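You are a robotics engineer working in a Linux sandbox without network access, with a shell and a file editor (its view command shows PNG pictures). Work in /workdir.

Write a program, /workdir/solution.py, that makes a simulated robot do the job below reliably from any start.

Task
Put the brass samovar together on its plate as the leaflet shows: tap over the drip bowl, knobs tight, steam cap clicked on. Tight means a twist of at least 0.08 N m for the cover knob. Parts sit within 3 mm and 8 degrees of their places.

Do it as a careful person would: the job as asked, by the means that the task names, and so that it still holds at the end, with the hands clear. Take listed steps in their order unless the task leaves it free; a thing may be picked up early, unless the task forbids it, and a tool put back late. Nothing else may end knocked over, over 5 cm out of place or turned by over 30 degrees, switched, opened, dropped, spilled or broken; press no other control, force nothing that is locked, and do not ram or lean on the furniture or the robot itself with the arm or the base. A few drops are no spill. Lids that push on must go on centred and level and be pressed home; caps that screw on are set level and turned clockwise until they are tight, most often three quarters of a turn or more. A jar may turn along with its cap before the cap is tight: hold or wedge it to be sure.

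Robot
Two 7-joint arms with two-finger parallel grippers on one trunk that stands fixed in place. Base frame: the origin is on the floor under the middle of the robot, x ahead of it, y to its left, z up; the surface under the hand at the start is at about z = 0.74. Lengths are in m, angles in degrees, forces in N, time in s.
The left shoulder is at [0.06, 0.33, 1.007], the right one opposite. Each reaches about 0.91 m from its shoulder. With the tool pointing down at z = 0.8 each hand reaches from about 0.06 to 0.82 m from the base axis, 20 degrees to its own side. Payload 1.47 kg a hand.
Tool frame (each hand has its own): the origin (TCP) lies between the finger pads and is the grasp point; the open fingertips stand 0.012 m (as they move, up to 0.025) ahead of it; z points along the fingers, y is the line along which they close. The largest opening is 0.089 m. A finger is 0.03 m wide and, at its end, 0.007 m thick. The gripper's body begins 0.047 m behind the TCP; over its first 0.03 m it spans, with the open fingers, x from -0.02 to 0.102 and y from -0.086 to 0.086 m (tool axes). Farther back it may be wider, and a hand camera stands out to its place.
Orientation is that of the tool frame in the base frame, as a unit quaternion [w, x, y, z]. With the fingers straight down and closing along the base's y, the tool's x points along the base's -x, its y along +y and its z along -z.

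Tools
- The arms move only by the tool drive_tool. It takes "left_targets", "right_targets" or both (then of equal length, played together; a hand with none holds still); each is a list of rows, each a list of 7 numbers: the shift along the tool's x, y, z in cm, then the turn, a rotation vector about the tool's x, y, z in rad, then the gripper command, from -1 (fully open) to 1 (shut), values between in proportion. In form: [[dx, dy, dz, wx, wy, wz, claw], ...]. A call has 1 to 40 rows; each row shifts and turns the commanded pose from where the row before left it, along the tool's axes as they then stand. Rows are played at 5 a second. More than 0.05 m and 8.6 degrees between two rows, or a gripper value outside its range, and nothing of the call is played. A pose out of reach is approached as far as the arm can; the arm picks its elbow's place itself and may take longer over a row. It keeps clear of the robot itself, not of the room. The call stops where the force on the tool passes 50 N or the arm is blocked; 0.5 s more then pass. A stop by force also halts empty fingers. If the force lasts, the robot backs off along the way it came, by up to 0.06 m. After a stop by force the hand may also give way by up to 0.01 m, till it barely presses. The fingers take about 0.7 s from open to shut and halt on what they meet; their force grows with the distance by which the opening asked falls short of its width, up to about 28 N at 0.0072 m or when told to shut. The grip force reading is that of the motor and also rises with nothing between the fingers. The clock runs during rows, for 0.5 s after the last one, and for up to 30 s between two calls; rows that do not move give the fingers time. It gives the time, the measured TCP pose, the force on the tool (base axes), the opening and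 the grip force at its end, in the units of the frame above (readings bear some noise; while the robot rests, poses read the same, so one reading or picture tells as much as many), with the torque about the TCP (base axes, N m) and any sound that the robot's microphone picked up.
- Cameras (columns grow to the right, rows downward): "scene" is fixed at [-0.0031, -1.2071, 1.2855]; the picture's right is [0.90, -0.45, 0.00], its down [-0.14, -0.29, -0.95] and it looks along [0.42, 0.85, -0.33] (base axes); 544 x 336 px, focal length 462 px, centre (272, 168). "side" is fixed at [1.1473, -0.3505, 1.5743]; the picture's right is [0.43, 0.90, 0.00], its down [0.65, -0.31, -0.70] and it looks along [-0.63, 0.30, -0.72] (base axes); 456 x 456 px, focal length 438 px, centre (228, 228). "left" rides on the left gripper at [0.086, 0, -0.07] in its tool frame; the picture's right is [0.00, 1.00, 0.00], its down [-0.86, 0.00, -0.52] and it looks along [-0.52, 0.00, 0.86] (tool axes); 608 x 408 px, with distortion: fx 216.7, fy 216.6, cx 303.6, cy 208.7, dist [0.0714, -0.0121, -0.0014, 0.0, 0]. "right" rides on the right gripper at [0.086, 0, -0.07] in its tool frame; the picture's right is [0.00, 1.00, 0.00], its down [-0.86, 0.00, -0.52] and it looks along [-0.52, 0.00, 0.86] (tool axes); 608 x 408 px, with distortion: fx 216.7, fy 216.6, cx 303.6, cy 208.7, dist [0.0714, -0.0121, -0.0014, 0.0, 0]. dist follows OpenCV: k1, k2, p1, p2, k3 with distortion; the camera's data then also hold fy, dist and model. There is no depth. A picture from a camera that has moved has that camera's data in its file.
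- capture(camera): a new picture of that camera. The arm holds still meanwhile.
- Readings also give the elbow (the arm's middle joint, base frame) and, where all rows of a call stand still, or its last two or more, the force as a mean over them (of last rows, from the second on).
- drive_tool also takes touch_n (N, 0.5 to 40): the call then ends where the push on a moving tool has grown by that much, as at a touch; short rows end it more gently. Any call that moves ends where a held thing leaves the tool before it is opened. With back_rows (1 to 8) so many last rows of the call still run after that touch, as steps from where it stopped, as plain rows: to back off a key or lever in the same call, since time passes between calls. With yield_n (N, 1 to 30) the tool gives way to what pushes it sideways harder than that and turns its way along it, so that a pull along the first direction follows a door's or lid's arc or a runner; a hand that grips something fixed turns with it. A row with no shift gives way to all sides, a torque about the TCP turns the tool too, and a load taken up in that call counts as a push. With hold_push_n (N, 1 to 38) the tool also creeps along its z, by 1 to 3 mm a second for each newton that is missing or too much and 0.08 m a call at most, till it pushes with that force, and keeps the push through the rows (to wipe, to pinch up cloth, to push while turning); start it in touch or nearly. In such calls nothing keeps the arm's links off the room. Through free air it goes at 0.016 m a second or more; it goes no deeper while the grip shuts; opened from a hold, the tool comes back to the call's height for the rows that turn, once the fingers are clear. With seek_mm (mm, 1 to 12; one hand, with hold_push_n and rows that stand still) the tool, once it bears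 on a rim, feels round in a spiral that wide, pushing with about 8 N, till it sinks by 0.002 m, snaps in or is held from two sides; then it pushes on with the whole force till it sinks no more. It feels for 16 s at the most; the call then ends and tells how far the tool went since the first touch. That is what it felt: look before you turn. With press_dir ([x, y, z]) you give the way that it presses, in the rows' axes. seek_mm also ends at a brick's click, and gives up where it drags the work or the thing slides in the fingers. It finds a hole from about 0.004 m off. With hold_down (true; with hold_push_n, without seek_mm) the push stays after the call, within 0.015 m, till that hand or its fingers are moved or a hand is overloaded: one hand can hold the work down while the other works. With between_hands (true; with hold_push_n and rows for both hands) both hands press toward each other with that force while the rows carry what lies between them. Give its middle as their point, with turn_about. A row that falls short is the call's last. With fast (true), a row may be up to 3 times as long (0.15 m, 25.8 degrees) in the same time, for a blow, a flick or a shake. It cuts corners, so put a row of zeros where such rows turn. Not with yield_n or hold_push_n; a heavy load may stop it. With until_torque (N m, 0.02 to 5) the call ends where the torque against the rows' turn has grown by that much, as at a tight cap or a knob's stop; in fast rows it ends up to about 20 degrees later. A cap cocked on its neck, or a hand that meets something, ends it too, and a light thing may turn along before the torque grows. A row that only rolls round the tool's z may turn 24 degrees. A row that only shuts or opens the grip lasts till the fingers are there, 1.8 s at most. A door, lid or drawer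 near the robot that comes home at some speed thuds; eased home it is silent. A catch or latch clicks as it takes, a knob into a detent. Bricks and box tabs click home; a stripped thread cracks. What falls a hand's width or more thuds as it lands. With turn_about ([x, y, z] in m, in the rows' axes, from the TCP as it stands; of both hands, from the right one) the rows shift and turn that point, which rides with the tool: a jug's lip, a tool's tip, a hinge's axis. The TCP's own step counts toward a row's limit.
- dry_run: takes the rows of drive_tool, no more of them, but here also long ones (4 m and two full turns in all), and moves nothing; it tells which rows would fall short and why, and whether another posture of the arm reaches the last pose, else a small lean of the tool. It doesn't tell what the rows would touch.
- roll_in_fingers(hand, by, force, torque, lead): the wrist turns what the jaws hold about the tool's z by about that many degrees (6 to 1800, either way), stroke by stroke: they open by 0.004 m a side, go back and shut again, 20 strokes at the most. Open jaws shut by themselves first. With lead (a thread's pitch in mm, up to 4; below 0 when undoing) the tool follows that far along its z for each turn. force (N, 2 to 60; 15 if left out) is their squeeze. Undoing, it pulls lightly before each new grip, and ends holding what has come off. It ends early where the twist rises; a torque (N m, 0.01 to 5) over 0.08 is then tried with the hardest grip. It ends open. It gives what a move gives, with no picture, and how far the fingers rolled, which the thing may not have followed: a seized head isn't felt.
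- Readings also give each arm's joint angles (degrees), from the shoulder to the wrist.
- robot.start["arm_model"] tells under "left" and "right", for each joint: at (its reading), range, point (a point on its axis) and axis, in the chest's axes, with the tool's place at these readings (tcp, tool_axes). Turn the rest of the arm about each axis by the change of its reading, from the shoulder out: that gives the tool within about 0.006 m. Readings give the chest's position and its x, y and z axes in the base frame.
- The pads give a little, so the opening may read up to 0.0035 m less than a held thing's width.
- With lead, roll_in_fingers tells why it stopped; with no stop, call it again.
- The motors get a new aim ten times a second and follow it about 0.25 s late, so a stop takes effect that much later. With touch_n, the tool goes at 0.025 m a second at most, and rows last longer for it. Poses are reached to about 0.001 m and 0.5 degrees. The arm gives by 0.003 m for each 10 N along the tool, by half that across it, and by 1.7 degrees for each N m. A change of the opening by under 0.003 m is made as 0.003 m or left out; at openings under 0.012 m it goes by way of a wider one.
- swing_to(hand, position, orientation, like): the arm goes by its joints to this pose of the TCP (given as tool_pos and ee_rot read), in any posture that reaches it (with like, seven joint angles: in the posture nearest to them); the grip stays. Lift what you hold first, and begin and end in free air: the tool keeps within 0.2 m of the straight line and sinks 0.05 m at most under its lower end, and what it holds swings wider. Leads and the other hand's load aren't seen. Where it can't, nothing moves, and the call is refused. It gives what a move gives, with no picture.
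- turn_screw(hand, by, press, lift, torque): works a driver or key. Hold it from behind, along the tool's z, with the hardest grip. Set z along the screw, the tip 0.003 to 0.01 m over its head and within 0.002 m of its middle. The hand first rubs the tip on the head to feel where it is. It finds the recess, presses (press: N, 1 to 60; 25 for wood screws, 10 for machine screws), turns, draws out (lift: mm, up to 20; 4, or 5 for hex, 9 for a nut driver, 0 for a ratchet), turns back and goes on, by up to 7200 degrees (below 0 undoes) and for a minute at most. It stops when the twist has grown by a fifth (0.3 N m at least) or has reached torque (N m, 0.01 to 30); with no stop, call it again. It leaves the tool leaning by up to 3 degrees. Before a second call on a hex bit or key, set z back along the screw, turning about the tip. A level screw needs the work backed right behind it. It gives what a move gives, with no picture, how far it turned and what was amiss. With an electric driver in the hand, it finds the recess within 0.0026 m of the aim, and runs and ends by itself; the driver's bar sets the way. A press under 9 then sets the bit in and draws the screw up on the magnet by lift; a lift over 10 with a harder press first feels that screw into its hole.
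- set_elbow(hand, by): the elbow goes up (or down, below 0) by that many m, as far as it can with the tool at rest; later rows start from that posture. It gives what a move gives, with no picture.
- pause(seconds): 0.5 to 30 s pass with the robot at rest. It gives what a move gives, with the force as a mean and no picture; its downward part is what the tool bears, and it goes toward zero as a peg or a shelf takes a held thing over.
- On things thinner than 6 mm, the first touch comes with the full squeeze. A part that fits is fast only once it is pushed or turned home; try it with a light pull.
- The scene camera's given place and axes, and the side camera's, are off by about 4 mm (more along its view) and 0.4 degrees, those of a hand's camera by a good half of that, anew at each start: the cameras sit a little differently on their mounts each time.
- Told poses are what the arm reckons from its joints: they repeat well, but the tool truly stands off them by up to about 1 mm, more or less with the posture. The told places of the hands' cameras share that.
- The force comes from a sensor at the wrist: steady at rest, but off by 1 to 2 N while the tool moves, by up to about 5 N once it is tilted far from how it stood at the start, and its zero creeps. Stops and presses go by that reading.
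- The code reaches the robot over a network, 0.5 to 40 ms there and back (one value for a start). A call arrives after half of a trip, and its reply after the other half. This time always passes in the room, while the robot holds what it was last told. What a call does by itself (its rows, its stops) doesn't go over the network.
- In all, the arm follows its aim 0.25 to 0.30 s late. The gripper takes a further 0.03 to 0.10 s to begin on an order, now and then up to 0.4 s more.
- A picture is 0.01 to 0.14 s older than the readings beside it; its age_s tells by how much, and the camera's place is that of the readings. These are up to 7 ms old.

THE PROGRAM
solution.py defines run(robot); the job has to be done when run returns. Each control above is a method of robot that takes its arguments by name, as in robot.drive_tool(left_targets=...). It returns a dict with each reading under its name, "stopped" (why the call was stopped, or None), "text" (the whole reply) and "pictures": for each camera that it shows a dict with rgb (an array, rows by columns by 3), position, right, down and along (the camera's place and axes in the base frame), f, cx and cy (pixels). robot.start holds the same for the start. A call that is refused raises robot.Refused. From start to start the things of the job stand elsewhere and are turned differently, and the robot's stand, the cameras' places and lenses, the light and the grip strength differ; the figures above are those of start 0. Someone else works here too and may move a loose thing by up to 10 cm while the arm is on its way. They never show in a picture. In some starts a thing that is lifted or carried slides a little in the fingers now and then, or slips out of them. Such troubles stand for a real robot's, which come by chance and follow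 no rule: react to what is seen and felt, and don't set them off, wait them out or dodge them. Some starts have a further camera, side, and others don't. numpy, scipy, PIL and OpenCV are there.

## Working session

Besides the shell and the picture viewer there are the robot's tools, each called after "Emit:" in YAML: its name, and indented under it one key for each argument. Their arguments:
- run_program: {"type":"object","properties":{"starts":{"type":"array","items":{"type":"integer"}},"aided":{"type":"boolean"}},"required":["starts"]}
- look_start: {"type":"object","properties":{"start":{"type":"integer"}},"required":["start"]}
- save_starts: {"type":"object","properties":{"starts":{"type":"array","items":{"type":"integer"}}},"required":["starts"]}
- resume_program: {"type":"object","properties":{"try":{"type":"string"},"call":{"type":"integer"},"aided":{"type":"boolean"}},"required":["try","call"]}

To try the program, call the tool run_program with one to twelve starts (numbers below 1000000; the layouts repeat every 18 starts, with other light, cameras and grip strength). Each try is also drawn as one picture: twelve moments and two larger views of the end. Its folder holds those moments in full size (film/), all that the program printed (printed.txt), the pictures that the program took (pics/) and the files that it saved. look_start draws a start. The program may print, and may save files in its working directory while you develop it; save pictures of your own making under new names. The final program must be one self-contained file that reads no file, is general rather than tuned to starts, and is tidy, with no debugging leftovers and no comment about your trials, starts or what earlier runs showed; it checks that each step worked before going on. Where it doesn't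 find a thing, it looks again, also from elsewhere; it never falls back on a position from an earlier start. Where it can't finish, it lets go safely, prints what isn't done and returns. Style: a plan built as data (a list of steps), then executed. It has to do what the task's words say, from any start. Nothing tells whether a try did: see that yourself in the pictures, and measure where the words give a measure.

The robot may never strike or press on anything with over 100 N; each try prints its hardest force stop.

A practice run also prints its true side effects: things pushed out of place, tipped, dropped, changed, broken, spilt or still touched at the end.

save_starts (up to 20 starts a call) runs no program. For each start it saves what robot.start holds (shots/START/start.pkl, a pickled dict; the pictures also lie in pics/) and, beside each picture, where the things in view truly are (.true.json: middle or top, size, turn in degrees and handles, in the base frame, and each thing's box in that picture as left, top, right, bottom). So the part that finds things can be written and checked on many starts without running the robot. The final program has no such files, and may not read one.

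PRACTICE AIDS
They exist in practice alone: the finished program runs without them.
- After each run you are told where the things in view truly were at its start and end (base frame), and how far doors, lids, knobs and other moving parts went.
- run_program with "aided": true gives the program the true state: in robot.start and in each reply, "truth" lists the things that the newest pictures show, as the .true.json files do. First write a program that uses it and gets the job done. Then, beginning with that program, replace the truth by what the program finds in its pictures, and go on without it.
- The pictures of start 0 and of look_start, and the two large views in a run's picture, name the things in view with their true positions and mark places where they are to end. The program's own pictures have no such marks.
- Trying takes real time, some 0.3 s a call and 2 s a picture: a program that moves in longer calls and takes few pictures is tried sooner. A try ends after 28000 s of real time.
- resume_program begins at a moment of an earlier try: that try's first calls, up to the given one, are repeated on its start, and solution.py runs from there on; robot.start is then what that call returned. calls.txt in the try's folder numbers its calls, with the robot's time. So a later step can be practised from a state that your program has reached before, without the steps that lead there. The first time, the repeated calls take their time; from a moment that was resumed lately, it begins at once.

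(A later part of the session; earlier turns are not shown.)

```bash
cd /workdir; cat src/k_mover.py
```

```text
# ---------------------------------------------------------------- moving one part

SHADOW = 0.11
FLAT, STACKED = belief((0.002, 0.002, 0.0003), (0.05, 0.05, 0.7)), belief((0.0015, 0.0015, 0.0005), (0.3, 0.3, 1))
NUDGES = np.array([(0, 0, 0), (0, 0, 0), (1, 0, 0), (-1, 0, 0), (0, 1, 0), (0, -1, 0)]) * MM


def nearest_alike(kind, at, wanted):
    """Of the poses in which a part looks as it does at at, the one nearest to wanted."""
    relative = inverse(at) @ wanted
    angle = np.degrees(np.arctan2(relative[1, 0] - relative[0, 1], relative[0, 0] + relative[1, 1]))
    return at @ turn(Z, angle - wrap(angle, 360 / kind.turns) if kind.turns else angle)


class Mover(Bench):
    """Takes parts and lowers them into seats. seated: the things in their seats; tried: the holds used so far."""

    def __init__(self, robot):
        super().__init__(robot)
        self.seated = {'board': self.board, 'plate': self.plate}
        self.tried = []

    def goal(self, seat):
        at = self.seated[seat.base].at @ seat.at
        if seat.guide:
            guide = self.seated[seat.guide]
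            at = shift((apply(guide.at, Z * guide.kind.shape.high[2]) - at[:3, 3]) * (1, 1, 0)) @ at
        return at

    def riders(self, name):
        """The parts that sit on this one beside its axis."""
        return [self.seated[other] for other, seat in SEATS.items()
                if other in self.seated and seat.base == name and seat.at[:2, 3].any()]

    def follow(self, name, views, scope):
        """Keep track of a part in its seat that may have turned by so much, and of its riders."""
        if self.seated[name].kind.body:
            spin_about_axis(self.seated[name], views, self.room.known(), scope, self.riders(name))

    # ---- choosing a way

    def staleness(self, way):
        """What it costs that this hold is like one that has been tried."""
        tool = way.at @ way.grip
        return sum(3 for arm, old in self.tried if arm is way.arm and distance(old, tool) < 0.02 and angle_between(old, tool) < 25)

    def transfers(self, thing, seat):
        goal = self.goal(seat)
        rise = max(0.04, seat.lift * MM) if np.linalg.norm((thing.at - goal)[:2, 3]) < 0.06 else 0.04
        found = transfers(self.arms, thing, rise, shift(Z * seat.short * MM) @ goal, (seat.lift - seat.short) * MM)
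        for way in found:
            way.cost += self.staleness(way)
        return sorted(found, key=lambda way: way.cost)

    def free_spots(self, thing):
        """Places on the board (its frame) with much room round them and in easy reach."""
        radius = thing.kind.core.shape.radius
        grid = np.array(list(product(np.arange(-0.14, 0.15, 0.02), np.arange(-0.38, 0.39, 0.02), [0])))
        grid = grid[(abs(grid[:, 0]) < 0.15 - radius / 2) & (abs(grid[:, 1]) > SHADOW + 0.02)]
        places = apply(self.board.at, grid)
        others = np.concatenate([apply(t.at, t.kind.skin) for t in self.room.known(thing)])
        others = others[others[:, 2] > places[0, 2] + 0.002]
        room = (cdist(places[:, :2], others[:, :2]) - 0.3 * np.minimum(others[:, 2] - places[0, 2], 0.2)).min(1) - radius
        score = 25 * np.minimum(room, 0.08) - 3 * abs(places[:, 0] - 0.5) - 2 * abs(abs(places[:, 1]) - 0.2)
        score -= np.linalg.norm(places - thing.middle, axis=1)
        score[room < -radius / 3] = -np.inf
        spots = []
        while len(spots) < 3 and score.max() > -np.inf:
            spots.append(grid[score.argmax()])
            score[np.linalg.norm(grid - spots[-1], axis=1) < 0.12] = -np.inf
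        return spots

    def lay_bys(self, thing, spot, rest):
        """Seats on the board at this spot for a thing in this rest, turned in every way that leaves it room."""
        rest = rest @ shift(-thing.kind.shape.middle)
        rest = shift(spot - Z * apply(rest, thing.kind.skin)[:, 2].min()) @ rest
        upright = tilt_of(rest) < 1
        yaws = range(0, 360, 360 if upright and not thing.kind.turns else 30)
        ats = np.array([turn(Z, yaw, spot) @ rest for yaw in yaws])
        skins = apply_each(shift(Z * 0.008) @ self.board.at @ ats, thing.kind.skin)
        roomy = self.room.clearance(skins, np.zeros(skins.shape[1]), [thing]) > 0.006
        return [Seat(thing.kind.name, 'board', at, 0, 30, short=0 if upright else 2) for at in ats[roomy]]

    def rests(self, thing):
        """The sure ways for a thing to lie, then leans from which it may topple into one, the most upright first."""
        sure = [turn(Y, tilt) for tilt in LAYS.get(thing.kind.name, (0,))]
        now, axis = pose(thing.at[:3, :3]), rotation_vector(align(thing.at[:3, 2], Z))
        return sure, [turn(axis, tilt_of(now) - tilt) @ now for tilt in (*range(30, int(tilt_of(now)) - 20, 15), tilt_of(now))]

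    def plan(self, thing, seat):
        """Where to take a thing next, to its seat (if any) or to a lay-by on the way, and the transfers that lead there."""
        ways = seat and self.transfers(thing, seat)
        if ways:
            return seat, ways
        spots, (sure, leaning), dead_ends = self.free_spots(thing), self.rests(thing), []
        for spot, rest in product(spots, sure):
            found = []
            for stop in self.lay_bys(thing, spot, rest):
                ways = self.transfers(thing, stop)
                onward = self.transfers(Thing(thing.name, thing.kind, self.goal(stop)), seat) if ways and seat else ways
                if onward:
                    found.append((ways[0].cost + onward[0].cost - 2 * np.log(len(onward)), stop, ways))
                elif ways and tilt_of(rest) < tilt_of(thing.at) - 20:
                    dead_ends.append((stop, ways))
            if found:
                return min(found, key=lambda entry: entry[0])[1:]
        if dead_ends:
            return dead_ends[0]
        for rest, spot in product(leaning, spots[:2]):
            found = [(stop, self.transfers(thing, stop)) for stop in self.lay_bys(thing, spot, rest)]
            if any(ways for _, ways in found):
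                return min(found, key=lambda entry: entry[1][0].cost if entry[1] else np.inf)
        raise Setback(f'no way to take the {thing.name}')

    # ---- taking

    def come_near(self, thing, ways):
        """Bring the open hand of the best of these ways close to the thing; the way that it took."""
        arm, hold = ways[0].arm, ways[0].hold
        ways = [way for way in ways if way.arm is arm and way.hold is hold][:60]
        arm.set_gap(hold.gap)
        number = arm.reach_any(np.array([way.back for way in ways]), np.array([2 * way.cost for way in ways]), 0.0005)
        way = ways[number or 0]
        self.tried.append((arm, way.at @ way.grip))
        if number is None:
            raise Setback(f'no free way to the {thing.name}')
        return way

    def close_in(self, thing, way):
        """Feel the last stretch forward until the thing lies between the fingers."""
        arm, tool = way.arm, nearest_alike(thing.kind, thing.at, way.at) @ way.grip
        arm.move(tool @ shift(0, 0, -way.hold.depths[0] * MM - 0.015))
        arm.glide(tool, 0.005, touch_n=4)
        if distance(arm.tool, tool) > 0.003:
            raise Setback(f'the fingers met something on their way to the {thing.name}')

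    def take(self, thing, ways, views):
        self.park(ways[0].arm.other)
        way = self.come_near(thing, ways)
        arm, views = way.arm, [*views, way.arm.view()]
        refine(thing, views, self.room)
        if self.appraise(thing, views[-1:]) < 0.25:
            raise Setback(f'the {thing.name} is not where it was')
        thing.at = nearest_alike(thing.kind, thing.at, way.at)
        self.close_in(thing, way)
        arm.grip(way.hold.width * MM)
        arm.load, arm.held_at = thing, arm.gap
        arm.in_hand = inverse(way.held) @ way.grip @ inverse(arm.tool) @ thing.at
        arm.in_hand[1, 3] = inverse(way.held)[1, 3]
        arm.move(shift(Z * way.rise) @ arm.aim, 0.01)
        return way

    # ---- placing

    def bring(self, arm, seat):
        """Carry the load to above its seat, turned so that the hand can lower it."""
        thing, grip = arm.load, inverse(arm.in_hand)
        ats = self.goal(seat) @ thing.kind.symmetries
        least = np.min([self.room.hand_room(shift(Z * height * MM) @ ats @ grip, arm.gap + 0.006, [thing])
                        for height in np.linspace(seat.short + seat.proud, seat.lift, 4)], 0)
        good = least > np.clip(least.max() - 0.0005, -0.001, 0.001)
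        roomy = np.zeros(good.sum(), int), shift(Z * seat.short * MM) @ ats[good], np.clip(least[good], 0.0005, 0.005)
        found = stations(arm, thing, grip[None], roomy, (seat.lift - seat.short) * MM)
        self.park(arm.other)
        if arm.reach_any(found.lifted, found.cost, 0.001) is None:
            raise Setback(f'no free way to bring the {thing.name}')

    def sight(self, arm, seat, views):
        """Fit the load, which may have slid in the fingers, and what it is to go on; how well both are borne out."""
        base = self.seated[seat.guide or seat.base]
        thing, others, expected = arm.load, self.room.known(), arm.load.at
        lever = thing.middle - apply(arm.tool, Z * (fingertip(arm.gap) - 0.007))
        firm, slid = (belief(place, angle, arm.tool[:3, :3], lever)
                      for place, angle in ((0.0004, (1.5, 1.5, 2)), ((0.003, 0.0006, 0.003), (3, 8, 3))))
        moved = Thing(thing.name, thing.kind, expected)
        fit({thing: firm}, views, others)
        if track(moved, slid, views, others) > likeness(thing, views, others) + 0.03:
            thing.at, firm = moved.at, slid
        self.follow(seat.guide or seat.base, views, 5)
        stands = {} if base is self.board else {base: FLAT if base is self.plate else STACKED}
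        fit({thing: firm, **stands}, views, others, (5, 3, 2, 2), expected)
        arm.in_hand = inverse(arm.tool) @ thing.at
        return likeness(thing, views, others), 1 if base is self.board else borne_out(base, views, others)

    def target(self, arm, seat, height):
        """The tool pose that holds the load this high (mm) over its seat."""
        return shift(Z * height * MM) @ nearest_alike(arm.load.kind, self.goal(seat), arm.load.at) @ inverse(arm.in_hand)

    def make_room(self, arm, tools):
        """Park the other arm if it is in the way of these tool poses; whether it could stay."""
        bodies = np.array([arm.body(joints) for joints in (arm.joints, *arm.postures(tools))])
        if ball_clearance(bodies[..., :3], bodies[0, :, 3], arm.other.body()).min() > 0.012:
            return True
        self.park(arm.other)
        return False

    def line_up(self, arm, seat, eyes):
        """Hold the load straight over its seat as both cameras see it, the other one from elsewhere than these eyes;
        whether that camera still watches."""
        thing, watching = arm.load, False
        for _ in range(4):
            if watching:
                seen = arm.other.view()
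            else:
                seen = seat.base != 'board' and arm.other.look_at(
                    thing.marks(0.02), 0.11 + thing.kind.shape.radius, (20, 8, 35, 50, 65), [arm.tool @ MOUNT, *eyes], [thing])
            own = arm.view()
            if min(self.sight(arm, seat, [own, seen] if seen else [own])) < 0.2 and seat.base != 'board':
                raise Setback(f'the {thing.name} or its seat is not where it was')
            hover, low = (self.target(arm, seat, height) for height in (seat.lift, seat.short + seat.proud))
            way = np.r_[arm.line(arm.tool, hover, 0.02), arm.line(hover, low, 0.02)]
            if len(arm.postures(way)) < len(way) or self.room.hand_room(way, arm.gap + 0.003, [thing]).min() < -0.001:
                self.bring(arm, seat)
                watching = False
                continue
            close = np.linalg.norm((hover @ arm.in_hand - thing.at)[:2, 3]) < 0.003 and angle_between(arm.tool, hover) < 2.5
            watching = self.make_room(arm, np.r_[way, [low @ shift(0, 0, -BACK)]] if close else way[:1]) and bool(seen)
            arm.move(hover, 0.005)
            if close:
                eyes += [seen.eye] if seen and not eyes else []
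                return watching
        raise Setback(f'the {thing.name} could not be lined up')

    def lower(self, arm, seat, nudge):
        """Let the load down until it bears; whether that is in its seat."""
        hover, near, end = (shift(nudge) @ self.target(arm, seat, height)
                            for height in (seat.lift, seat.depth + 3, seat.short or seat.proud - 5))
        slack = np.clip(seat.depth / 2, 2.3, 3)

        def excess():
            return (arm.load.at - self.goal(seat))[2, 3] / MM - seat.short - seat.proud

        if nudge.any():
            arm.move(hover)
        free = arm.support()
        stopped = arm.drive(np.r_[arm.line(hover, near, 0.005), arm.line(near, end, 0.002)], touch_n=3)
        for _ in range(12 * bool(stopped and seat.push)):
            if excess() < 1 or arm.reading('wrist_force')[2] - free > seat.push or arm.wriggle_down():
                break
        if not seat.short:
            arm.unload()
        if -slack - seat.proud < excess() < slack or seat.base == 'board':
            return True
        if seat.proud:
            # A knob or cap that has caught would take the cover up with it.
            low = arm.aim
            arm.move(shift(Z * 0.006) @ low)
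            if arm.support() < free - 0.8:
                arm.move(low)
                return True
        arm.move(hover, 0.008)
        return False

    def place(self, arm, seat):
        """Put the load into a seat, still holding it; whether the other camera watches."""
        self.bring(arm, seat)
        eyes = []
        for nudge in NUDGES:
            watching = self.line_up(arm, seat, eyes)
            if self.lower(arm, seat, nudge):
                return watching
        raise Setback(f'the {arm.load.name} would not go in')

    def let_go(self, arm, gap):
        arm.load = None
        arm.set_gap(gap)
        arm.move(arm.aim @ shift(0, 0, -BACK))

    # ---- after a setback

    def put_aside(self, arm):
        """Set the load down on the board in any way that the hand allows."""
        thing = arm.load
        self.back_off(arm)
        for rest, spot in product(sum(self.rests(thing), []), self.free_spots(thing)):
            for stop in self.lay_bys(thing, spot, rest):
                with suppress(Setback):
                    self.place(arm, stop)
                    self.let_go(arm, min(arm.gap + 0.01, OPEN))
                if arm.load is None:
                    return

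    def back_off(self, arm):
        """Move the hand away from whatever it is close to, by the freer of two ways."""
        if arm.load is None and arm.claw == 1 and arm.gap > 0.002:
            arm.set_gap(arm.gap + 0.006)
        if arm.clearance(arm.joints[None])[0] < 0.01:
            ways = [arm.line(arm.aim, end, 0.005) for end in (arm.aim @ shift(0, 0, -BACK), shift(Z * BACK) @ arm.aim)]
            ways = [way[:len(arm.postures(way))] for way in ways]
            arm.drive(max(ways, key=lambda way: np.sum(arm.clearance(arm.postures(way)) + 0.2) if len(way) else 0), touch_n=6)

    def withdraw(self):
        """Empty both hands and take them out of the way."""
        for arm in sorted(self.arms, key=lambda arm: arm.load is not None):
            with suppress(Exception):
                if arm.load is not None:
                    self.put_aside(arm)
                self.back_off(arm)
        for arm in (*self.arms, self.arms[0]):
            with suppress(Setback):
                self.park(arm)
```

```bash
cd /workdir; cat src/i_survey.py; sed -n 1,175p src/l_fitter.py
```

```text
# ---------------------------------------------------------------- knowing where things are

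# The parts in the order in which they are looked for: the big ones first.
LOOSE = ('tank', 'pot', 'tube', 'cover', 'foot', 'bowl', 'crown', 'lid', 'handle', 'handle', 'lever', 'knob', 'knob', 'cap')

# Where the cameras go for the survey, from the board's middle: eye x, target x, y to the arm's side, height.
SURVEY = ((-0.13, -0.09, 0.37, 0.3), (-0.13, -0.09, 0.12, 0.3), (-0.02, 0.07, 0.12, 0.3), (0.04, 0.22, 0.12, 0.34),
          (0.04, 0.22, 0.37, 0.34), (-0.02, 0.07, 0.37, 0.3))


class Bench:
    """Both arms, the room, and the means to find things in it."""

    def __init__(self, robot):
        self.link, self.room = Link(robot), Room()
        self.arms = left, right = [Arm(self.link, self.room, side) for side in ('left', 'right')]
        left.other, right.other = right, left
        self.board, self.leaflet, self.plate = (Thing(name, KINDS[name]) for name in ('board', 'leaflet', 'plate'))
        self.loose = [Thing(f'{name} {LOOSE[:k].count(name) + 1}', KINDS[name]) for k, name in enumerate(LOOSE)]
        self.room.things = [self.board, self.leaflet, self.plate, *self.loose]

    def point(self, arm, eye, target):
        """Bring the arm's camera to eye, looking at target; whether that could be done."""
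        rolls = np.array([0, 10, -10, 25, -25, 50, -50])
        joints, which = arm.chain.solve(np.array([arm.aimed(eye, target, apply(turn(Z, roll), X)) for roll in rolls]), 10)
        return arm.reach_any(joints, abs(rolls[which]) / 10) is not None

    def park(self, arm):
        """Bring an arm to its rest; the other one goes first if it is in the way and has nothing to do."""
        if not arm.retire() and not (arm.other.claw < 1 and arm.other.retire() and arm.retire()):
            raise Setback(f'no free way for the {arm.side} arm to its rest')

    def find_plate(self, views):
        plate = Thing('plate', self.plate.kind)
        if search_fixture(plate, views, (0.36, -0.22, self.room.table + 0.012), (0.8, 0.26), (-8, 0, 8), self.room.known(plate)) < 0.3:
            raise Setback('the plate was not found')
        self.plate.at = plate.at

    def set_up(self):
        """Raise the arms, calibrate their cameras, and find the plate, the board and the leaflet."""
        views = []
        for arm in self.arms[::-1]:
            pictures = [self.link.robot.start['pictures'][arm.side]]
            if self.point(arm, (0.36, 0.3 * arm.outward, 1.2), (0.55, 0.2 * arm.outward, 0.75)):
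                pictures.append(arm.picture())
            arm.camera.mount = calibrate_mount(pictures)
            views += [arm.view(picture) for picture in pictures[1:]]
        self.find_plate(views)
        self.board.at = self.plate.at @ shift(-0.05, 0, 0)
        fit({self.board: belief((0.005, 0.005, 0.0003), (0.02, 0.02, 1))}, views, (), (8, 5, 3, 2))
        middle = self.board.at[:3, 3]
        self.room.counter = middle[1] + 0.61
        for view in views:
            wood = apply(self.board.at, np.array(list(product(np.linspace(-0.16, 0.16, 12), np.linspace(-0.4, 0.4, 30), [0]))))
            view.camera.wood = np.median(sample(view.rgb, view.project(wood[view.sees(wood)])), 0)
        search_fixture(self.leaflet, views, middle + (0.24, -0.35, -0.012), middle + (0.42, -0.16, 0), range(-15, 16, 5))
        return views

    def sweep(self, raised=0):
        """Views of the whole work place; the arms end at rest."""
        views, middle = [], self.board.at[:3, 3]
        for arm in self.arms[::-1]:
            for eye, target, side, height in SURVEY:
                y = side * arm.outward
                if self.point(arm, middle + (eye, y - raised * arm.outward, height + raised), middle + (target, y, 0)):
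                    views.append(arm.view())
            self.park(arm)
        return views

    def bounds(self):
        return self.board.at[:3, 3] + (-0.21, -0.58, -0.012), self.board.at[:3, 3] + (0.42, 0.57, 0)

    def nearer_arm(self, place):
        return min(self.arms, key=lambda arm: np.linalg.norm(arm.shoulder - place))

    def look(self, arm, points, reach, elevations, unlike=(), through=()):
        """A view of these points by this arm's camera, else by the other one's, while the other arm rests."""
        for arm in (arm, arm.other):
            self.park(arm.other)
            view = arm.look_at(points, reach, elevations, [view.eye for view in unlike], through)
            if view is not None:
                return [view]
        return []

    def look_around(self, place):
        """Views of the surface round a place from three sides."""
        points, views = np.array([*place[:2], self.room.table + 0.02]) + 0.1 * COMPASS[::7] * (1, 1, 0), []
        for _ in range(3):
            views += self.look(self.nearer_arm(place), points, 0.28, (58, 45, 75), views)
        return views

    def appraise(self, thing, views):
        return merit(thing, views, self.room, close=True)

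    def examine(self, thing, arm=None):
        """Look closely at a loose thing from two or three sides and fit it anew: whether it is there, and the views."""
        views, radius = [], thing.kind.core.shape.radius
        for needed, hopeless in ((np.inf, 0.3), (0.53, 0.37), (0.44, 0.44)):
            views += self.look(arm or self.nearer_arm(thing.middle), thing.marks(), 0.13 + 1.2 * thing.kind.shape.radius,
                               (50, 35, 65, 80), views, [thing])
            if not views:
                break
            refine(thing, views, self.room)
            sure = self.appraise(thing, views)
            if sure < 0.65 or len(views) > 1 and tilt_of(thing.at) > 5:
                rival = Thing(thing.name, thing.kind, identify(thing, views, [thing.middle], self.room, 0.012 + radius / 2)[1])
                thing.at = self.way_round(rival, thing.at) if self.appraise(rival, views) > sure else thing.at
                sure = self.appraise(thing, views)
            if sure > needed:
                return True, views
            if sure < hopeless:
                break
        return False, views

    def way_round(self, thing, before):
        """The thing's pose; the tube, whose ends look alike, keeps as its top the end that was or is up or outermost."""
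        if thing.kind.name != 'tube':
            return thing.at
        top = 3 * Z + (unit(thing.middle - self.board.middle) if before is None else before[:3, 2])
        return thing.at if thing.at[:3, 2] @ top > 0 else thing.at @ turn(X, 180, thing.kind.shape.middle)

    def hunt(self, thing, views, low, high):
        """Examine the likeliest places for a lost thing; the close views that bear it out, or None."""
        views = list(views)
        for _ in range(3):
            sure, thing.at = search(thing, views, self.room, low, high)
            if sure < 0.25:
                break
            thing.at = self.way_round(thing, thing.last)
            there, close = self.examine(thing)
            if there:
                return close
            views += close
        thing.at = None
        return None

    def find(self, thing):
        """Look for a lost thing near where it was last, then everywhere; close views of it."""
        low, high = self.bounds()
        close = None
        if thing.last is not None:
            place, reach = apply(thing.last, thing.kind.shape.middle), np.array([0.17, 0.17, 1])
            close = self.hunt(thing, self.look_around(place), np.maximum(low, place - reach), np.minimum(high, place + reach))
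        for raised in (0, 0.07):
            close = close or self.hunt(thing, self.sweep(raised), low, high)
        if not close:
            self.room.missing.add(thing)
            raise Setback(f'the {thing.name} was not found')
        self.room.missing.discard(thing)
        return close

    def survey(self):
        """Find all the parts."""
        views = self.set_up() + self.sweep()
        for thing in self.loose:
            sure, thing.at = search(thing, views, self.room, *self.bounds())
            thing.at = self.way_round(thing, None) if sure > 0.55 else None
        fit({self.plate: belief((0.004, 0.004, 0.0003), (0.05, 0.05, 1))}, best_views(views, self.plate.middle, 6), self.room.known())
        for thing in self.loose:
            if thing.at is None:
                self.hunt(thing, views, *self.bounds())
# ---------------------------------------------------------------- the steps of the plan

class Fitter(Mover):
    """Carries out the plan. done: the steps that have been carried out and still hold."""

    def __init__(self, robot):
        super().__init__(robot)
        self.done = set()

    # ---- putting a part in its seat

    def choose(self, seat):
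        """The loose part that goes most easily to a seat, and the arm that is to look at it."""
        for thing in self.loose:
            if thing.at is None and thing not in self.room.missing:
                with suppress(Setback):
                    self.find(thing)
        free = [t for t in self.loose if t.kind.name == seat.part and t not in self.seated.values()]
        if all(thing.at is None for thing in free):
            self.find(free[0])
        free = sorted((t for t in free if t.at is not None), key=lambda t: distance(t.at, self.goal(seat)))
        if distance(free[0].at, self.goal(seat)) < 0.04:
            free = free[:1]
        found = [(way, thing) for thing in free for way in self.transfers(thing, seat)[:1]]
        if not found:
            return free[0], None
        way, thing = min(found, key=lambda pair: pair[0].cost)
        return thing, way.arm

    def advance(self, thing, seat, arm=None):
        """Take a thing to its seat, or else to a lay-by; views of it if it is in its seat."""
        there, views = self.examine(thing, arm)
        if not there:
            thing.lose()
            views = self.find(thing)
        if seat and self.at_home(thing, seat, seat.proud):
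            return views
        stop, ways = self.plan(thing, seat)
        way = self.take(thing, ways, views)
        watching = self.place(way.arm, stop)
        self.let_go(way.arm, way.hold.gap)
        return [arm.view() for arm in (way.arm, way.arm.other)[:1 + watching]] if stop is seat else None

    def clear(self):
        """Move the parts that lie on the plate or behind it, where the samovar will bar the way to them."""
        for thing in self.loose:
            if thing.at is not None and thing.kind.name not in ('foot', 'bowl', 'tank'):
                x, y, _ = apply(inverse(self.plate.at), thing.middle)
                if abs(y) < SHADOW and x > 0 or self.plate.kind.shape.distance(np.array([(x, y, 0)]))[0] < 0.02:
                    self.advance(thing, None)

    def put(self, name):
        seat = SEATS[name]
        thing, arm = self.choose(seat)
        self.link.sounds.clear()
        for _ in range(5):
            if views := self.advance(thing, seat, arm):
                self.check(name, thing, views, seat.proud)
                self.seated[name] = thing
                return
        raise Setback(f'the {thing.name} could not be brought into a useful position')

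    def home(self, thing, seat, proud):
        """Of the poses in the seat and up to proud (mm) above it, the one nearest to the thing."""
        goal = self.goal(seat)
        return shift(Z * np.clip((thing.at - goal)[2, 3], 0, proud * MM)) @ goal

    def at_home(self, thing, seat, proud):
        """Whether a thing is in its seat. At the right height it cannot stand close beside a deep one."""
        home = self.home(thing, seat, proud)
        off = inverse(home) @ nearest_alike(thing.kind, thing.at, home)
        return (np.hypot(*off[:2, 3]) < (0.005 if seat.depth > 6 else 0.003) and abs(off[2, 3]) < 0.003
                and tilt_of(off) < 6.5 and abs(heading(off[:3, 0])) < 5)

    def sits(self, thing, seat, proud, views):
        """Fit a part to these views; whether they show it in its seat."""
        others = self.room.known()
        if thing.kind.body:
            spin_about_axis(thing, views, others, 8)
        fit({thing: belief((0.001, 0.001, 0.0015), (1, 1, 2))}, views, others)
        return self.at_home(thing, seat, proud) and borne_out(thing, views, others) > 0.25

    def check(self, name, thing, views, proud):
        """Make sure that a part is in its seat, with a closer look at it and its base in case of doubt."""
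        seat, before = SEATS[name], thing.at
        if not self.sits(thing, seat, proud, views):
            thing.at, views = before, []
            for arm in self.arms:
                views += self.look(arm, thing.marks(), 0.12 + 1.2 * thing.kind.shape.radius, (25, 40, 10, 60), views, [thing])
            self.follow(seat.base, views, 10)
            track(thing, belief(0.002, 4), views, self.room.known())
            if not self.sits(thing, seat, proud, views):
                raise Setback(f'the {name} is not in its seat')
        home = self.home(thing, seat, proud)
        thing.at = nearest_alike(thing.kind, align(thing.at[:3, 2], Z, thing.middle) @ thing.at, home)
        thing.at = shift(Z * (home - thing.at)[2, 3]) @ thing.at

    # ---- the steam cap

    def clicked(self):
        return any('snap' in sound or 'click' in sound for sound in self.link.sounds)

    def click(self, name):
        """Press the cap home, unless it has clicked as it was put on."""
        cap = self.seated[name]
        if not self.clicked():
            arm = self.press(cap)
            if not self.clicked():
                raise Setback(f'the {name} did not click')
            self.check(name, cap, [arm.view()], 0)

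    def press(self, cap):
        """Press on the cap, with the shut fingers' tips where they reach it, harder and harder until it clicks; the arm."""
        for hold in PRESS:
            if ways := [way for arm in self.arms for way in holds_in_place(arm, cap, hold)[0]]:
                break
        else:
            raise Setback(f'no way to press the {cap.name}')
        ways.sort(key=lambda way: way.cost + self.staleness(way) + way.arm.effort(way.back))
        self.park(ways[0].arm.other)
        way = self.come_near(cap, ways)
        arm = way.arm
        self.close_in(cap, way)
        free, start = arm.reading('wrist_force')[2], arm.tool
        if hold.width:
            arm.grip(hold.width * MM)
        for _ in range(18):
            if self.clicked() or arm.reading('wrist_force')[2] - free > 20 or distance(arm.tool, start) > 0.007:
                break
            arm.glide(shift(-Z * 0.001) @ arm.aim)
        arm.unload()
        self.let_go(arm, hold.gap)
        arm.set_gap(0.03)
        return arm

    # ---- the knobs

    def tighten(self, name):
        """Screw a knob down with one hand while the other one holds the cover by its cap or its other knob."""
        knob = self.seated[name]
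        anchors = [t for t in self.seated.values() if t.kind.name in STEADY and t is not knob]
        standing, knob.at = knob.at, shift(Z * (self.goal(SEATS[name]) - knob.at)[2, 3]) @ knob.at
        for arm in self.arms:
            arm.set_gap(0.029)
        found = [twist for arm in self.arms for twist in twists(arm, knob, anchors)]
        knob.at = standing
        if not found:
            raise Setback(f'no way to turn the {name}')
        _, way, angle, anchor, steady = min(found, key=lambda t: t[0] + self.staleness(t[1]) + self.staleness(t[4]))
        arm = way.arm
        self.park(arm)
        self.come_near(anchor, [steady])
        self.come_near(knob, [way])
        self.refit(anchor)
        self.close_in(anchor, steady)
        arm.other.grip(steady.hold.width * MM)
        self.refit(knob)
        knob.at = shift(Z * (way.at - knob.at)[2, 3]) @ knob.at
        self.close_in(knob, way)
        tight = self.wind(arm, knob.middle, angle)
        self.let_go(arm, TWIST.gap)
        self.let_go(arm.other, steady.hold.gap)
        views = [arm.view(), arm.other.view()]
        self.follow('cover', views, 8)
        self.check(name, knob, views, 0 if tight else SEATS[name].proud)
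        if not tight:
            raise Setback(f'the {name} did not get tight')

    def refit(self, thing):
        """Fit a small upright part on the cover to both cameras' views."""
        fit({thing: belief(0.0015, 0.05)}, [arm.view() for arm in self.arms], self.room.known())

    def stroke(self, arm, axis, angle):
        """Grip, turn clockwise about the upright through axis, let go and turn back; the twist at the stroke's end."""
        def twist():
```

```bash
cd /workdir; cat src/f_finding.py
```

```text
# ---------------------------------------------------------------- fitting and finding things in pictures

def edge_spacing(thing, view):
    return max(2 * view.pixel_size(thing.middle), thing.kind.shape.radius / 45)


def seen_edges(thing, view, others, which=slice(None)):
    """The thing's edges that this view shows: points and directions in the base frame."""
    points, ways = thing.kind.shape.edges(apply(inverse(thing.at), view.eye[:3, 3]), edge_spacing(thing, view), which)
    points, ways = apply(thing.at, points), ways @ thing.at[:3, :3].T
    keep = np.linalg.norm(np.cross(ways, unit(points - view.eye[:3, 3])), axis=1) > 0.3
    keep[keep] = view.sees(points[keep], [t for t in others if t.name != thing.name])
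    return points[keep], ways[keep]


def fit(beliefs, views, others=(), reaches=(6, 4, 3, 2), expected=None):
    """Move the things (the keys of beliefs) so that their edges meet those in the views.
    expected: the pose about which the first one's belief is spread, if not its present one."""
    things = list(beliefs)
    others = [*things, *[t for t in others if t not in beliefs]]
    first_view, first_depth = 6 * len(things), 6 * len(things) + 3 * len(views)
    depths = [np.linalg.norm(t.middle - v.eye[:3, 3]) * 0.0002 / t.kind.shape.radius for t in things for v in views]
    prior = 3 * np.linalg.inv(block_diag(*beliefs.values(), np.eye(3 * len(views)) * 0.0006 ** 2, np.diag(depths) ** 2))
    drift = np.zeros(len(prior))
    if expected is not None:
        first = things[0]
        drift[:6] = *first.middle - apply(expected, first.kind.shape.middle), *rotation_vector(first.at @ inverse(expected))
    for reach in reaches:
        rows = []
        for (i, thing), (j, view) in product(enumerate(things), enumerate(views)):
            points, ways = seen_edges(thing, view, others)
            if len(points) < 4:
                continue
            ray, depth = unit(thing.middle - view.eye[:3, 3]), first_depth + i * len(views) + j
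            own = slice(first_view + 3 * j, first_view + 3 * j + 3)
            pixels, normals, slopes = view.edge_frames(points + drift[own] + ray * drift[depth], ways)
            block = np.zeros((len(points), len(prior)))
            block[:, 6 * i:6 * i + 6] = np.c_[slopes, np.cross(points - thing.middle, slopes)]
            block[:, own], block[:, depth] = slopes, slopes @ ray
            rows.append((block, *view.edge_peaks(pixels, normals, reach)))
        if not rows:
            return
        change = solve_edges(*map(np.concatenate, zip(*rows)), prior, drift, reach / 2)[0]
        drift += change
        for i, thing in enumerate(things):
            thing.at = shift(change[6 * i:6 * i + 3]) @ spin(change[6 * i + 3:6 * i + 6], thing.middle) @ thing.at


def evidence(thing, views, others=(), which=slice(None)):
    """How much of the thing's edges the views bear out, and how much of them they should show (in metres)."""
    back, borne, due = inverse(thing.at), 0, 0
    for view in views:
        points, ways = seen_edges(thing, view, others, which)
        weights = thing.kind.shape.boldness(apply(back, points), ways @ thing.at[:3, :3], apply(back, view.eye[:3, 3]))
        weights *= edge_spacing(thing, view)
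        borne, due = borne + view.agreement(*view.normals(points, ways), 0) @ weights, due + weights.sum()
    return borne, due


def likeness(thing, views, others=()):
    """How well the views bear the thing out where it is taken to be: about 0.6 if it is there, 0.1 if not."""
    borne, due = evidence(thing, views, others)
    return borne / max(due, thing.kind.shape.radius * np.clip(4 * len(views), 4, 12))


def borne_out(thing, views, others):
    """The share of the thing's edges that the views bear out, with the benefit of the doubt where they show little."""
    borne, due = evidence(thing, views, others)
    return (borne + 0.3 * thing.kind.shape.radius) / (due + 0.6 * thing.kind.shape.radius)


def spin_about_axis(thing, views, others, scope=180, riders=()):
    """Turn a thing with a round body, with those that ride on it, to where all else of them shows best.
    Within a small scope, a turn is made only as far as the views clearly call for it."""
    group = [(part, part.at, slice(thing.kind.body * (part is thing), None)) for part in (thing, *riders)]
    axis, place, step = thing.at[:3, 2], thing.at[:3, 3], 4 if scope == 180 else 1

    def gain(angle):
        for part, at, _ in group:
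            part.at = turn(axis, angle, place) @ at
        borne, due = np.sum([evidence(part, views, others, which) for part, _, which in group], 0)
        return borne - 0.15 * due - (0.1 * due + 0.005) * abs(angle) / scope * (step == 1)

    best = max(range(-scope, scope + 1, step), key=gain)
    gain(max(best + step * np.linspace(-0.5, 0.5, 5), key=gain))


def track(thing, spread, views, others):
    """Find a thing again that may have moved by about this much; its likeness."""
    rng, expected = np.random.default_rng(2), thing.at
    draws = rng.normal(0, 1, (1500, 6)) * rng.uniform(0.2, 1.8, (1500, 1))
    moves = draws @ np.linalg.cholesky(spread).T
    poses = np.tile(np.eye(4), (len(moves), 1, 1))
    poses[:, :3, :3] = Rotation.from_rotvec(moves[:, 3:]).as_matrix()
    poses[:, :3, 3] = moves[:, :3] + thing.middle - poses[:, :3, :3] @ thing.middle
    scores = np.zeros(len(moves))
    for view in views:
        points, ways = seen_edges(thing, view, others)
        some = slice(None, None, len(points) // 120 + 1)
        pixels = view.project(apply_each(poses, points[some]))
        scores += view.agreement(pixels, view.normals(points[some], ways[some])[1], 2).sum(1)
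    found = distinct(list(zip(scores, poses @ expected)), thing.kind, 3, 0.004)
    trials = [Thing(thing.name, thing.kind, at) for at in (expected, *[at for _, at in found])]
    for trial in trials:
        fit({trial: spread}, views, others, (6, 4, 2), expected)
    thing.at = max(trials, key=lambda trial: likeness(trial, views, others) + 0.03 * (trial is trials[0])).at
    if thing.kind.body:
        spin_about_axis(thing, views, others, 12)
    return likeness(thing, views, others)


def best_views(views, point, count, others=()):
    """The nearest views that show this point."""
    showing = [v for v in views if v.sees(point + 0.008 * np.r_[np.eye(3), -np.eye(3)], others).mean() > 0.6]
    return sorted(showing, key=lambda v: v.pixel_size(point) * (2 - unit(point - v.eye[:3, 3]) @ v.eye[:3, 2]))[:count]


def scan(kind, views, spot, floors, reach, step=None, rests=None):
    """Poses of a thing near a spot, on these floors and in each of its rests, by how well its outline shows."""
    rests, step = kind.rests if rests is None else rests, step or max(0.002, kind.shape.radius / 12)
    lifts = -apply_each(rests, kind.skin - kind.shape.middle)[..., 2].min(1)
    line = np.arange(-round(reach / step), round(reach / step) + 1) * step
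    offsets = np.array([(x, y, z - floors[0]) for x in line for y in line for z in floors if np.hypot(x, y) < reach + step / 2])
    middles = np.c_[np.tile(spot[:2], (len(rests), 1)), floors[0] + lifts]
    total, count = np.zeros((len(rests), len(offsets))), np.full((len(rests), len(offsets)), 25.0)
    for view in views:
        centre = middles.mean(0)
        blur = int(np.clip(round(0.6 * step / view.pixel_size(centre)), 1, 4))
        moves = (view.project(centre + offsets) - view.project(centre)).astype(np.float32)
        numbers = np.argmax(np.einsum('nji,nj->ni', rests[:, :3, :3], view.eye[:3, 3] - middles) @ COMPASS.T, 1)
        for k, number in enumerate(numbers):
            points, ways = kind.outline(number)
            R = rests[k, :3, :3]
            pixels, normals = view.normals((points - kind.shape.middle) @ R.T + middles[k], ways @ R.T)
            shown = view.shows(pixels)
            total[k] += view.agreement(pixels[shown].astype(np.float32) + moves[:, None], normals[shown], blur).sum(1)
            count[k] += shown.sum()
    scores = total / count
    best = scores.argmax(1)
    return sorted(((scores[k, b], shift(middles[k] + offsets[b]) @ rests[k] @ shift(-kind.shape.middle))
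                   for k, b in enumerate(best)), key=lambda found: -found[0])


def coverage(thing, views, others=()):
    """How well the thing's silhouette coincides with what shows its colours nearby, from 0 to 1."""
    shape, back = thing.kind.shape, inverse(thing.at)
    grid = np.array([(a, b, 0) for a in range(-12, 13) for b in range(-12, 13) if a * a + b * b < 150]) * shape.radius / 8
    others = [t for t in others if t.kind.cue != 'wood']
    both, either, whole = 0, 0, [20]
    for view in views:
        eye = view.eye[:3, 3]
        points = apply(align(Z, thing.middle - eye), grid) + thing.middle
        points += unit(points - eye) * shape.radius
        inside, seen = shape.hides(apply(back, points), apply(back, eye)), view.sees(points, others)
        whole.append(inside.sum())
        points, inside = points[seen], inside[seen]
        colours = {solid.colour for solid in shape.solids}
        tint = np.max([sample(view.tint(colour), view.project(points)) for colour in colours], 0) / 100
        both, either = both + tint[inside].sum(), either + inside.sum() + tint[~inside].sum()
    return both / max(either, max(whole) * np.clip(0.7 * len(views), 1, 2.5))


def cue_maps(kind, views, points, others):
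    """At each of these places (..., 3), how much of the kind's cue the views agree to see, apart from known things."""
    total, weight = np.zeros(points.shape[:-1]), np.full(points.shape[:-1], 5.0)
    for view in views:
        cue, free = view.tint(kind.cue) / np.float32(100), view.free.copy()
        if kind.shape.radius < 0.055:
            cue = (0.4 + 0.6 * cue) * view.bustle / 100
        for thing in others:
            for solid in thing.kind.shape.solids[thing.kind.cue == 'wood':]:
                fill_hull(free, view.project(apply(thing.at, solid.corners)), 4)
        pixels = view.project(points)
        share = sample(free, pixels) * np.linalg.norm(points - view.eye[:3, 3], axis=-1) ** -3
        total, weight = total + share * np.sqrt(sample(cue, pixels) + 0.01), weight + share
    return (total / weight) ** 2


def spots(kind, views, low, high, others, count):
    """The likeliest places for a thing of this kind between two corners."""
    step = max(0.002, kind.shape.radius / 10)
    own = np.concatenate([solid.corners for solid in kind.shape.solids if solid.colour == kind.cue])
    heights = {round(apply(rest, own)[:, 2].mean() - apply(rest, kind.skin)[:, 2].min(), 2) for rest in kind.rests}
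    axes = np.arange(low[0], high[0], step), np.arange(low[1], high[1], step), np.array([*heights]) + (low[2] + high[2]) / 2
    points = np.stack(np.meshgrid(*axes, indexing='ij'), -1)
    seen, size = cue_maps(kind, views, points, others), np.ptp(own, axis=0)[:2].mean() / step / 3.5 * np.array([1, 1, 0])
    strength = (ndimage.gaussian_filter(seen, size) - 0.5 * ndimage.gaussian_filter(seen, 2.5 * size)).max(2)
    found, places = [], points[:, :, 0]
    while len(found) < count and strength.max() > 0.04:
        found.append(places[np.unravel_index(strength.argmax(), strength.shape)])
        strength[np.linalg.norm(places - found[-1], axis=2) < max(0.013, 0.8 * kind.shape.radius)] = 0
    return found


def squared_up(thing):
    """The thing's pose set exactly upright or on its side where it nearly is, and whether that was so."""
    axis = thing.at[:3, 2]
    if axis[2] > 0.995:
        return align(axis, Z, thing.middle) @ thing.at, True
    if abs(axis[2]) < 0.1 and not thing.kind.turns:
        return align(axis, axis * (1, 1, 0), thing.middle) @ thing.at, True
    return thing.at, False


def refine(thing, views, room):
    """Fit a loose thing to the views, at first freely and then as it rests on what is below it."""
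    others = room.known(thing)
    fit({thing: belief(0.01, 15)}, views, others)
    thing.at, square = squared_up(thing)
    drop = room.drop(thing)
    resting = abs(drop) < 0.004 + 0.1 * thing.kind.shape.radius
    ray = unit(thing.middle - views[0].eye[:3, 3]) if len(views) == 1 else -Z
    settled = Thing(thing.name, thing.kind, shift(ray / max(-ray[2], 0.4) * drop) @ thing.at)
    if resting and abs(room.drop(settled)) < 0.8 * abs(drop):
        thing.at = settled.at
    fit({thing: belief((0.003, 0.003, 0.0003 if resting else 0.003), (0.5, 0.5, 5) if square and resting else 4)},
        views, others, (3, 2, 2))


def merit(thing, views, room, close=False):
    """How sure it is that a loose thing lies just there: over 0.5 if so. In close views its edges may be enough."""
    others = room.known(thing)
    edges, misfit = likeness(thing, views, others), max(abs(room.drop(thing)) - 0.003, 0)
    return max(0.7 * edges + 0.5 * coverage(thing, views, others), close * (edges - 0.05)) - min(30 * misfit, 0.3)


def distinct(found, kind, count, apart=None):
    """The best few of these pairs of score and pose that differ from each other."""
    reach = kind.shape.radius
    marks = kind.shape.middle + reach * np.array([Z, -Z, X * (kind.turns == 1)])
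    chosen = []
    for score, at in sorted(found, key=lambda pair: -pair[0]):
        if all(np.linalg.norm(apply(at - other, marks), axis=1).max() > (apart or 0.7 * reach) for _, other in chosen):
            chosen.append((score, at))
        if len(chosen) == count:
            break
    return chosen


def identify(thing, views, places, room, reach):
    """The merit of the best pose for a loose thing near one of these places, and that pose."""
    kind, others, found = thing.kind.core, room.known(thing), []
    for place in places:
        found += distinct(scan(kind, best_views(views, place, 4, others), place, room.floors(place, reach), reach), kind, 5)
    trials = [(score, Thing(thing.name, kind, at)) for score, at in distinct(found, kind, 14)]
    found = [(score + merit(trial, best_views(views, trial.middle, 3), room) / 2, trial.at) for score, trial in trials]
    trials = [Thing(thing.name, kind, at) for _, at in distinct(found, kind, 3 if kind.shape.radius > 0.033 else 5)]
    merits = []
    for trial in trials:
        refine(trial, best_views(views, trial.middle, 5, others), room)
        merits.append(merit(trial, best_views(views, trial.middle, 5), room))
    best = Thing(thing.name, thing.kind, trials[np.argmax(merits)].at)
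    if thing.kind.body:
        seeing = best_views(views, best.middle, 5, others)
        spin_about_axis(best, seeing[:3], others)
        refine(best, seeing, room)
    return max(merits), best.at


def search(thing, views, room, low, high):
    """The best pose for a loose thing between two corners, and its merit."""
    radius = thing.kind.core.shape.radius
    places = spots(thing.kind.core, views, low, high, room.known(thing), 5 if radius > 0.055 else 18)
    return identify(thing, views, places, room, max(0.012, 0.8 * radius)) if places else (0, None)


def search_fixture(thing, views, low, high, yaws, others=()):
    """Find a thing that stands upright at a known height between two corners; its likeness."""
    kind, found = thing.kind, []
    rests = np.array([turn(Z, yaw) for yaw in yaws])
    for x, y in product(*[np.arange(a + 0.025, b + 0.025, 0.05) for a, b in zip(low[:2], high[:2])]):
        found += scan(kind, views, np.array([x, y]), [low[2]], 0.036, 0.006, rests)[:1]
    trials = [Thing(thing.name, kind, at) for _, at in sorted(found, key=lambda pair: -pair[0])[:4]]
    for trial in trials:
        fit({trial: belief((0.01, 0.01, 0.0003), (0.05, 0.05, 4))}, views, others, (8, 6, 4, 3, 2))
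    thing.at = max(trials, key=lambda trial: likeness(trial, views, others)).at
    return likeness(thing, views, others)
```

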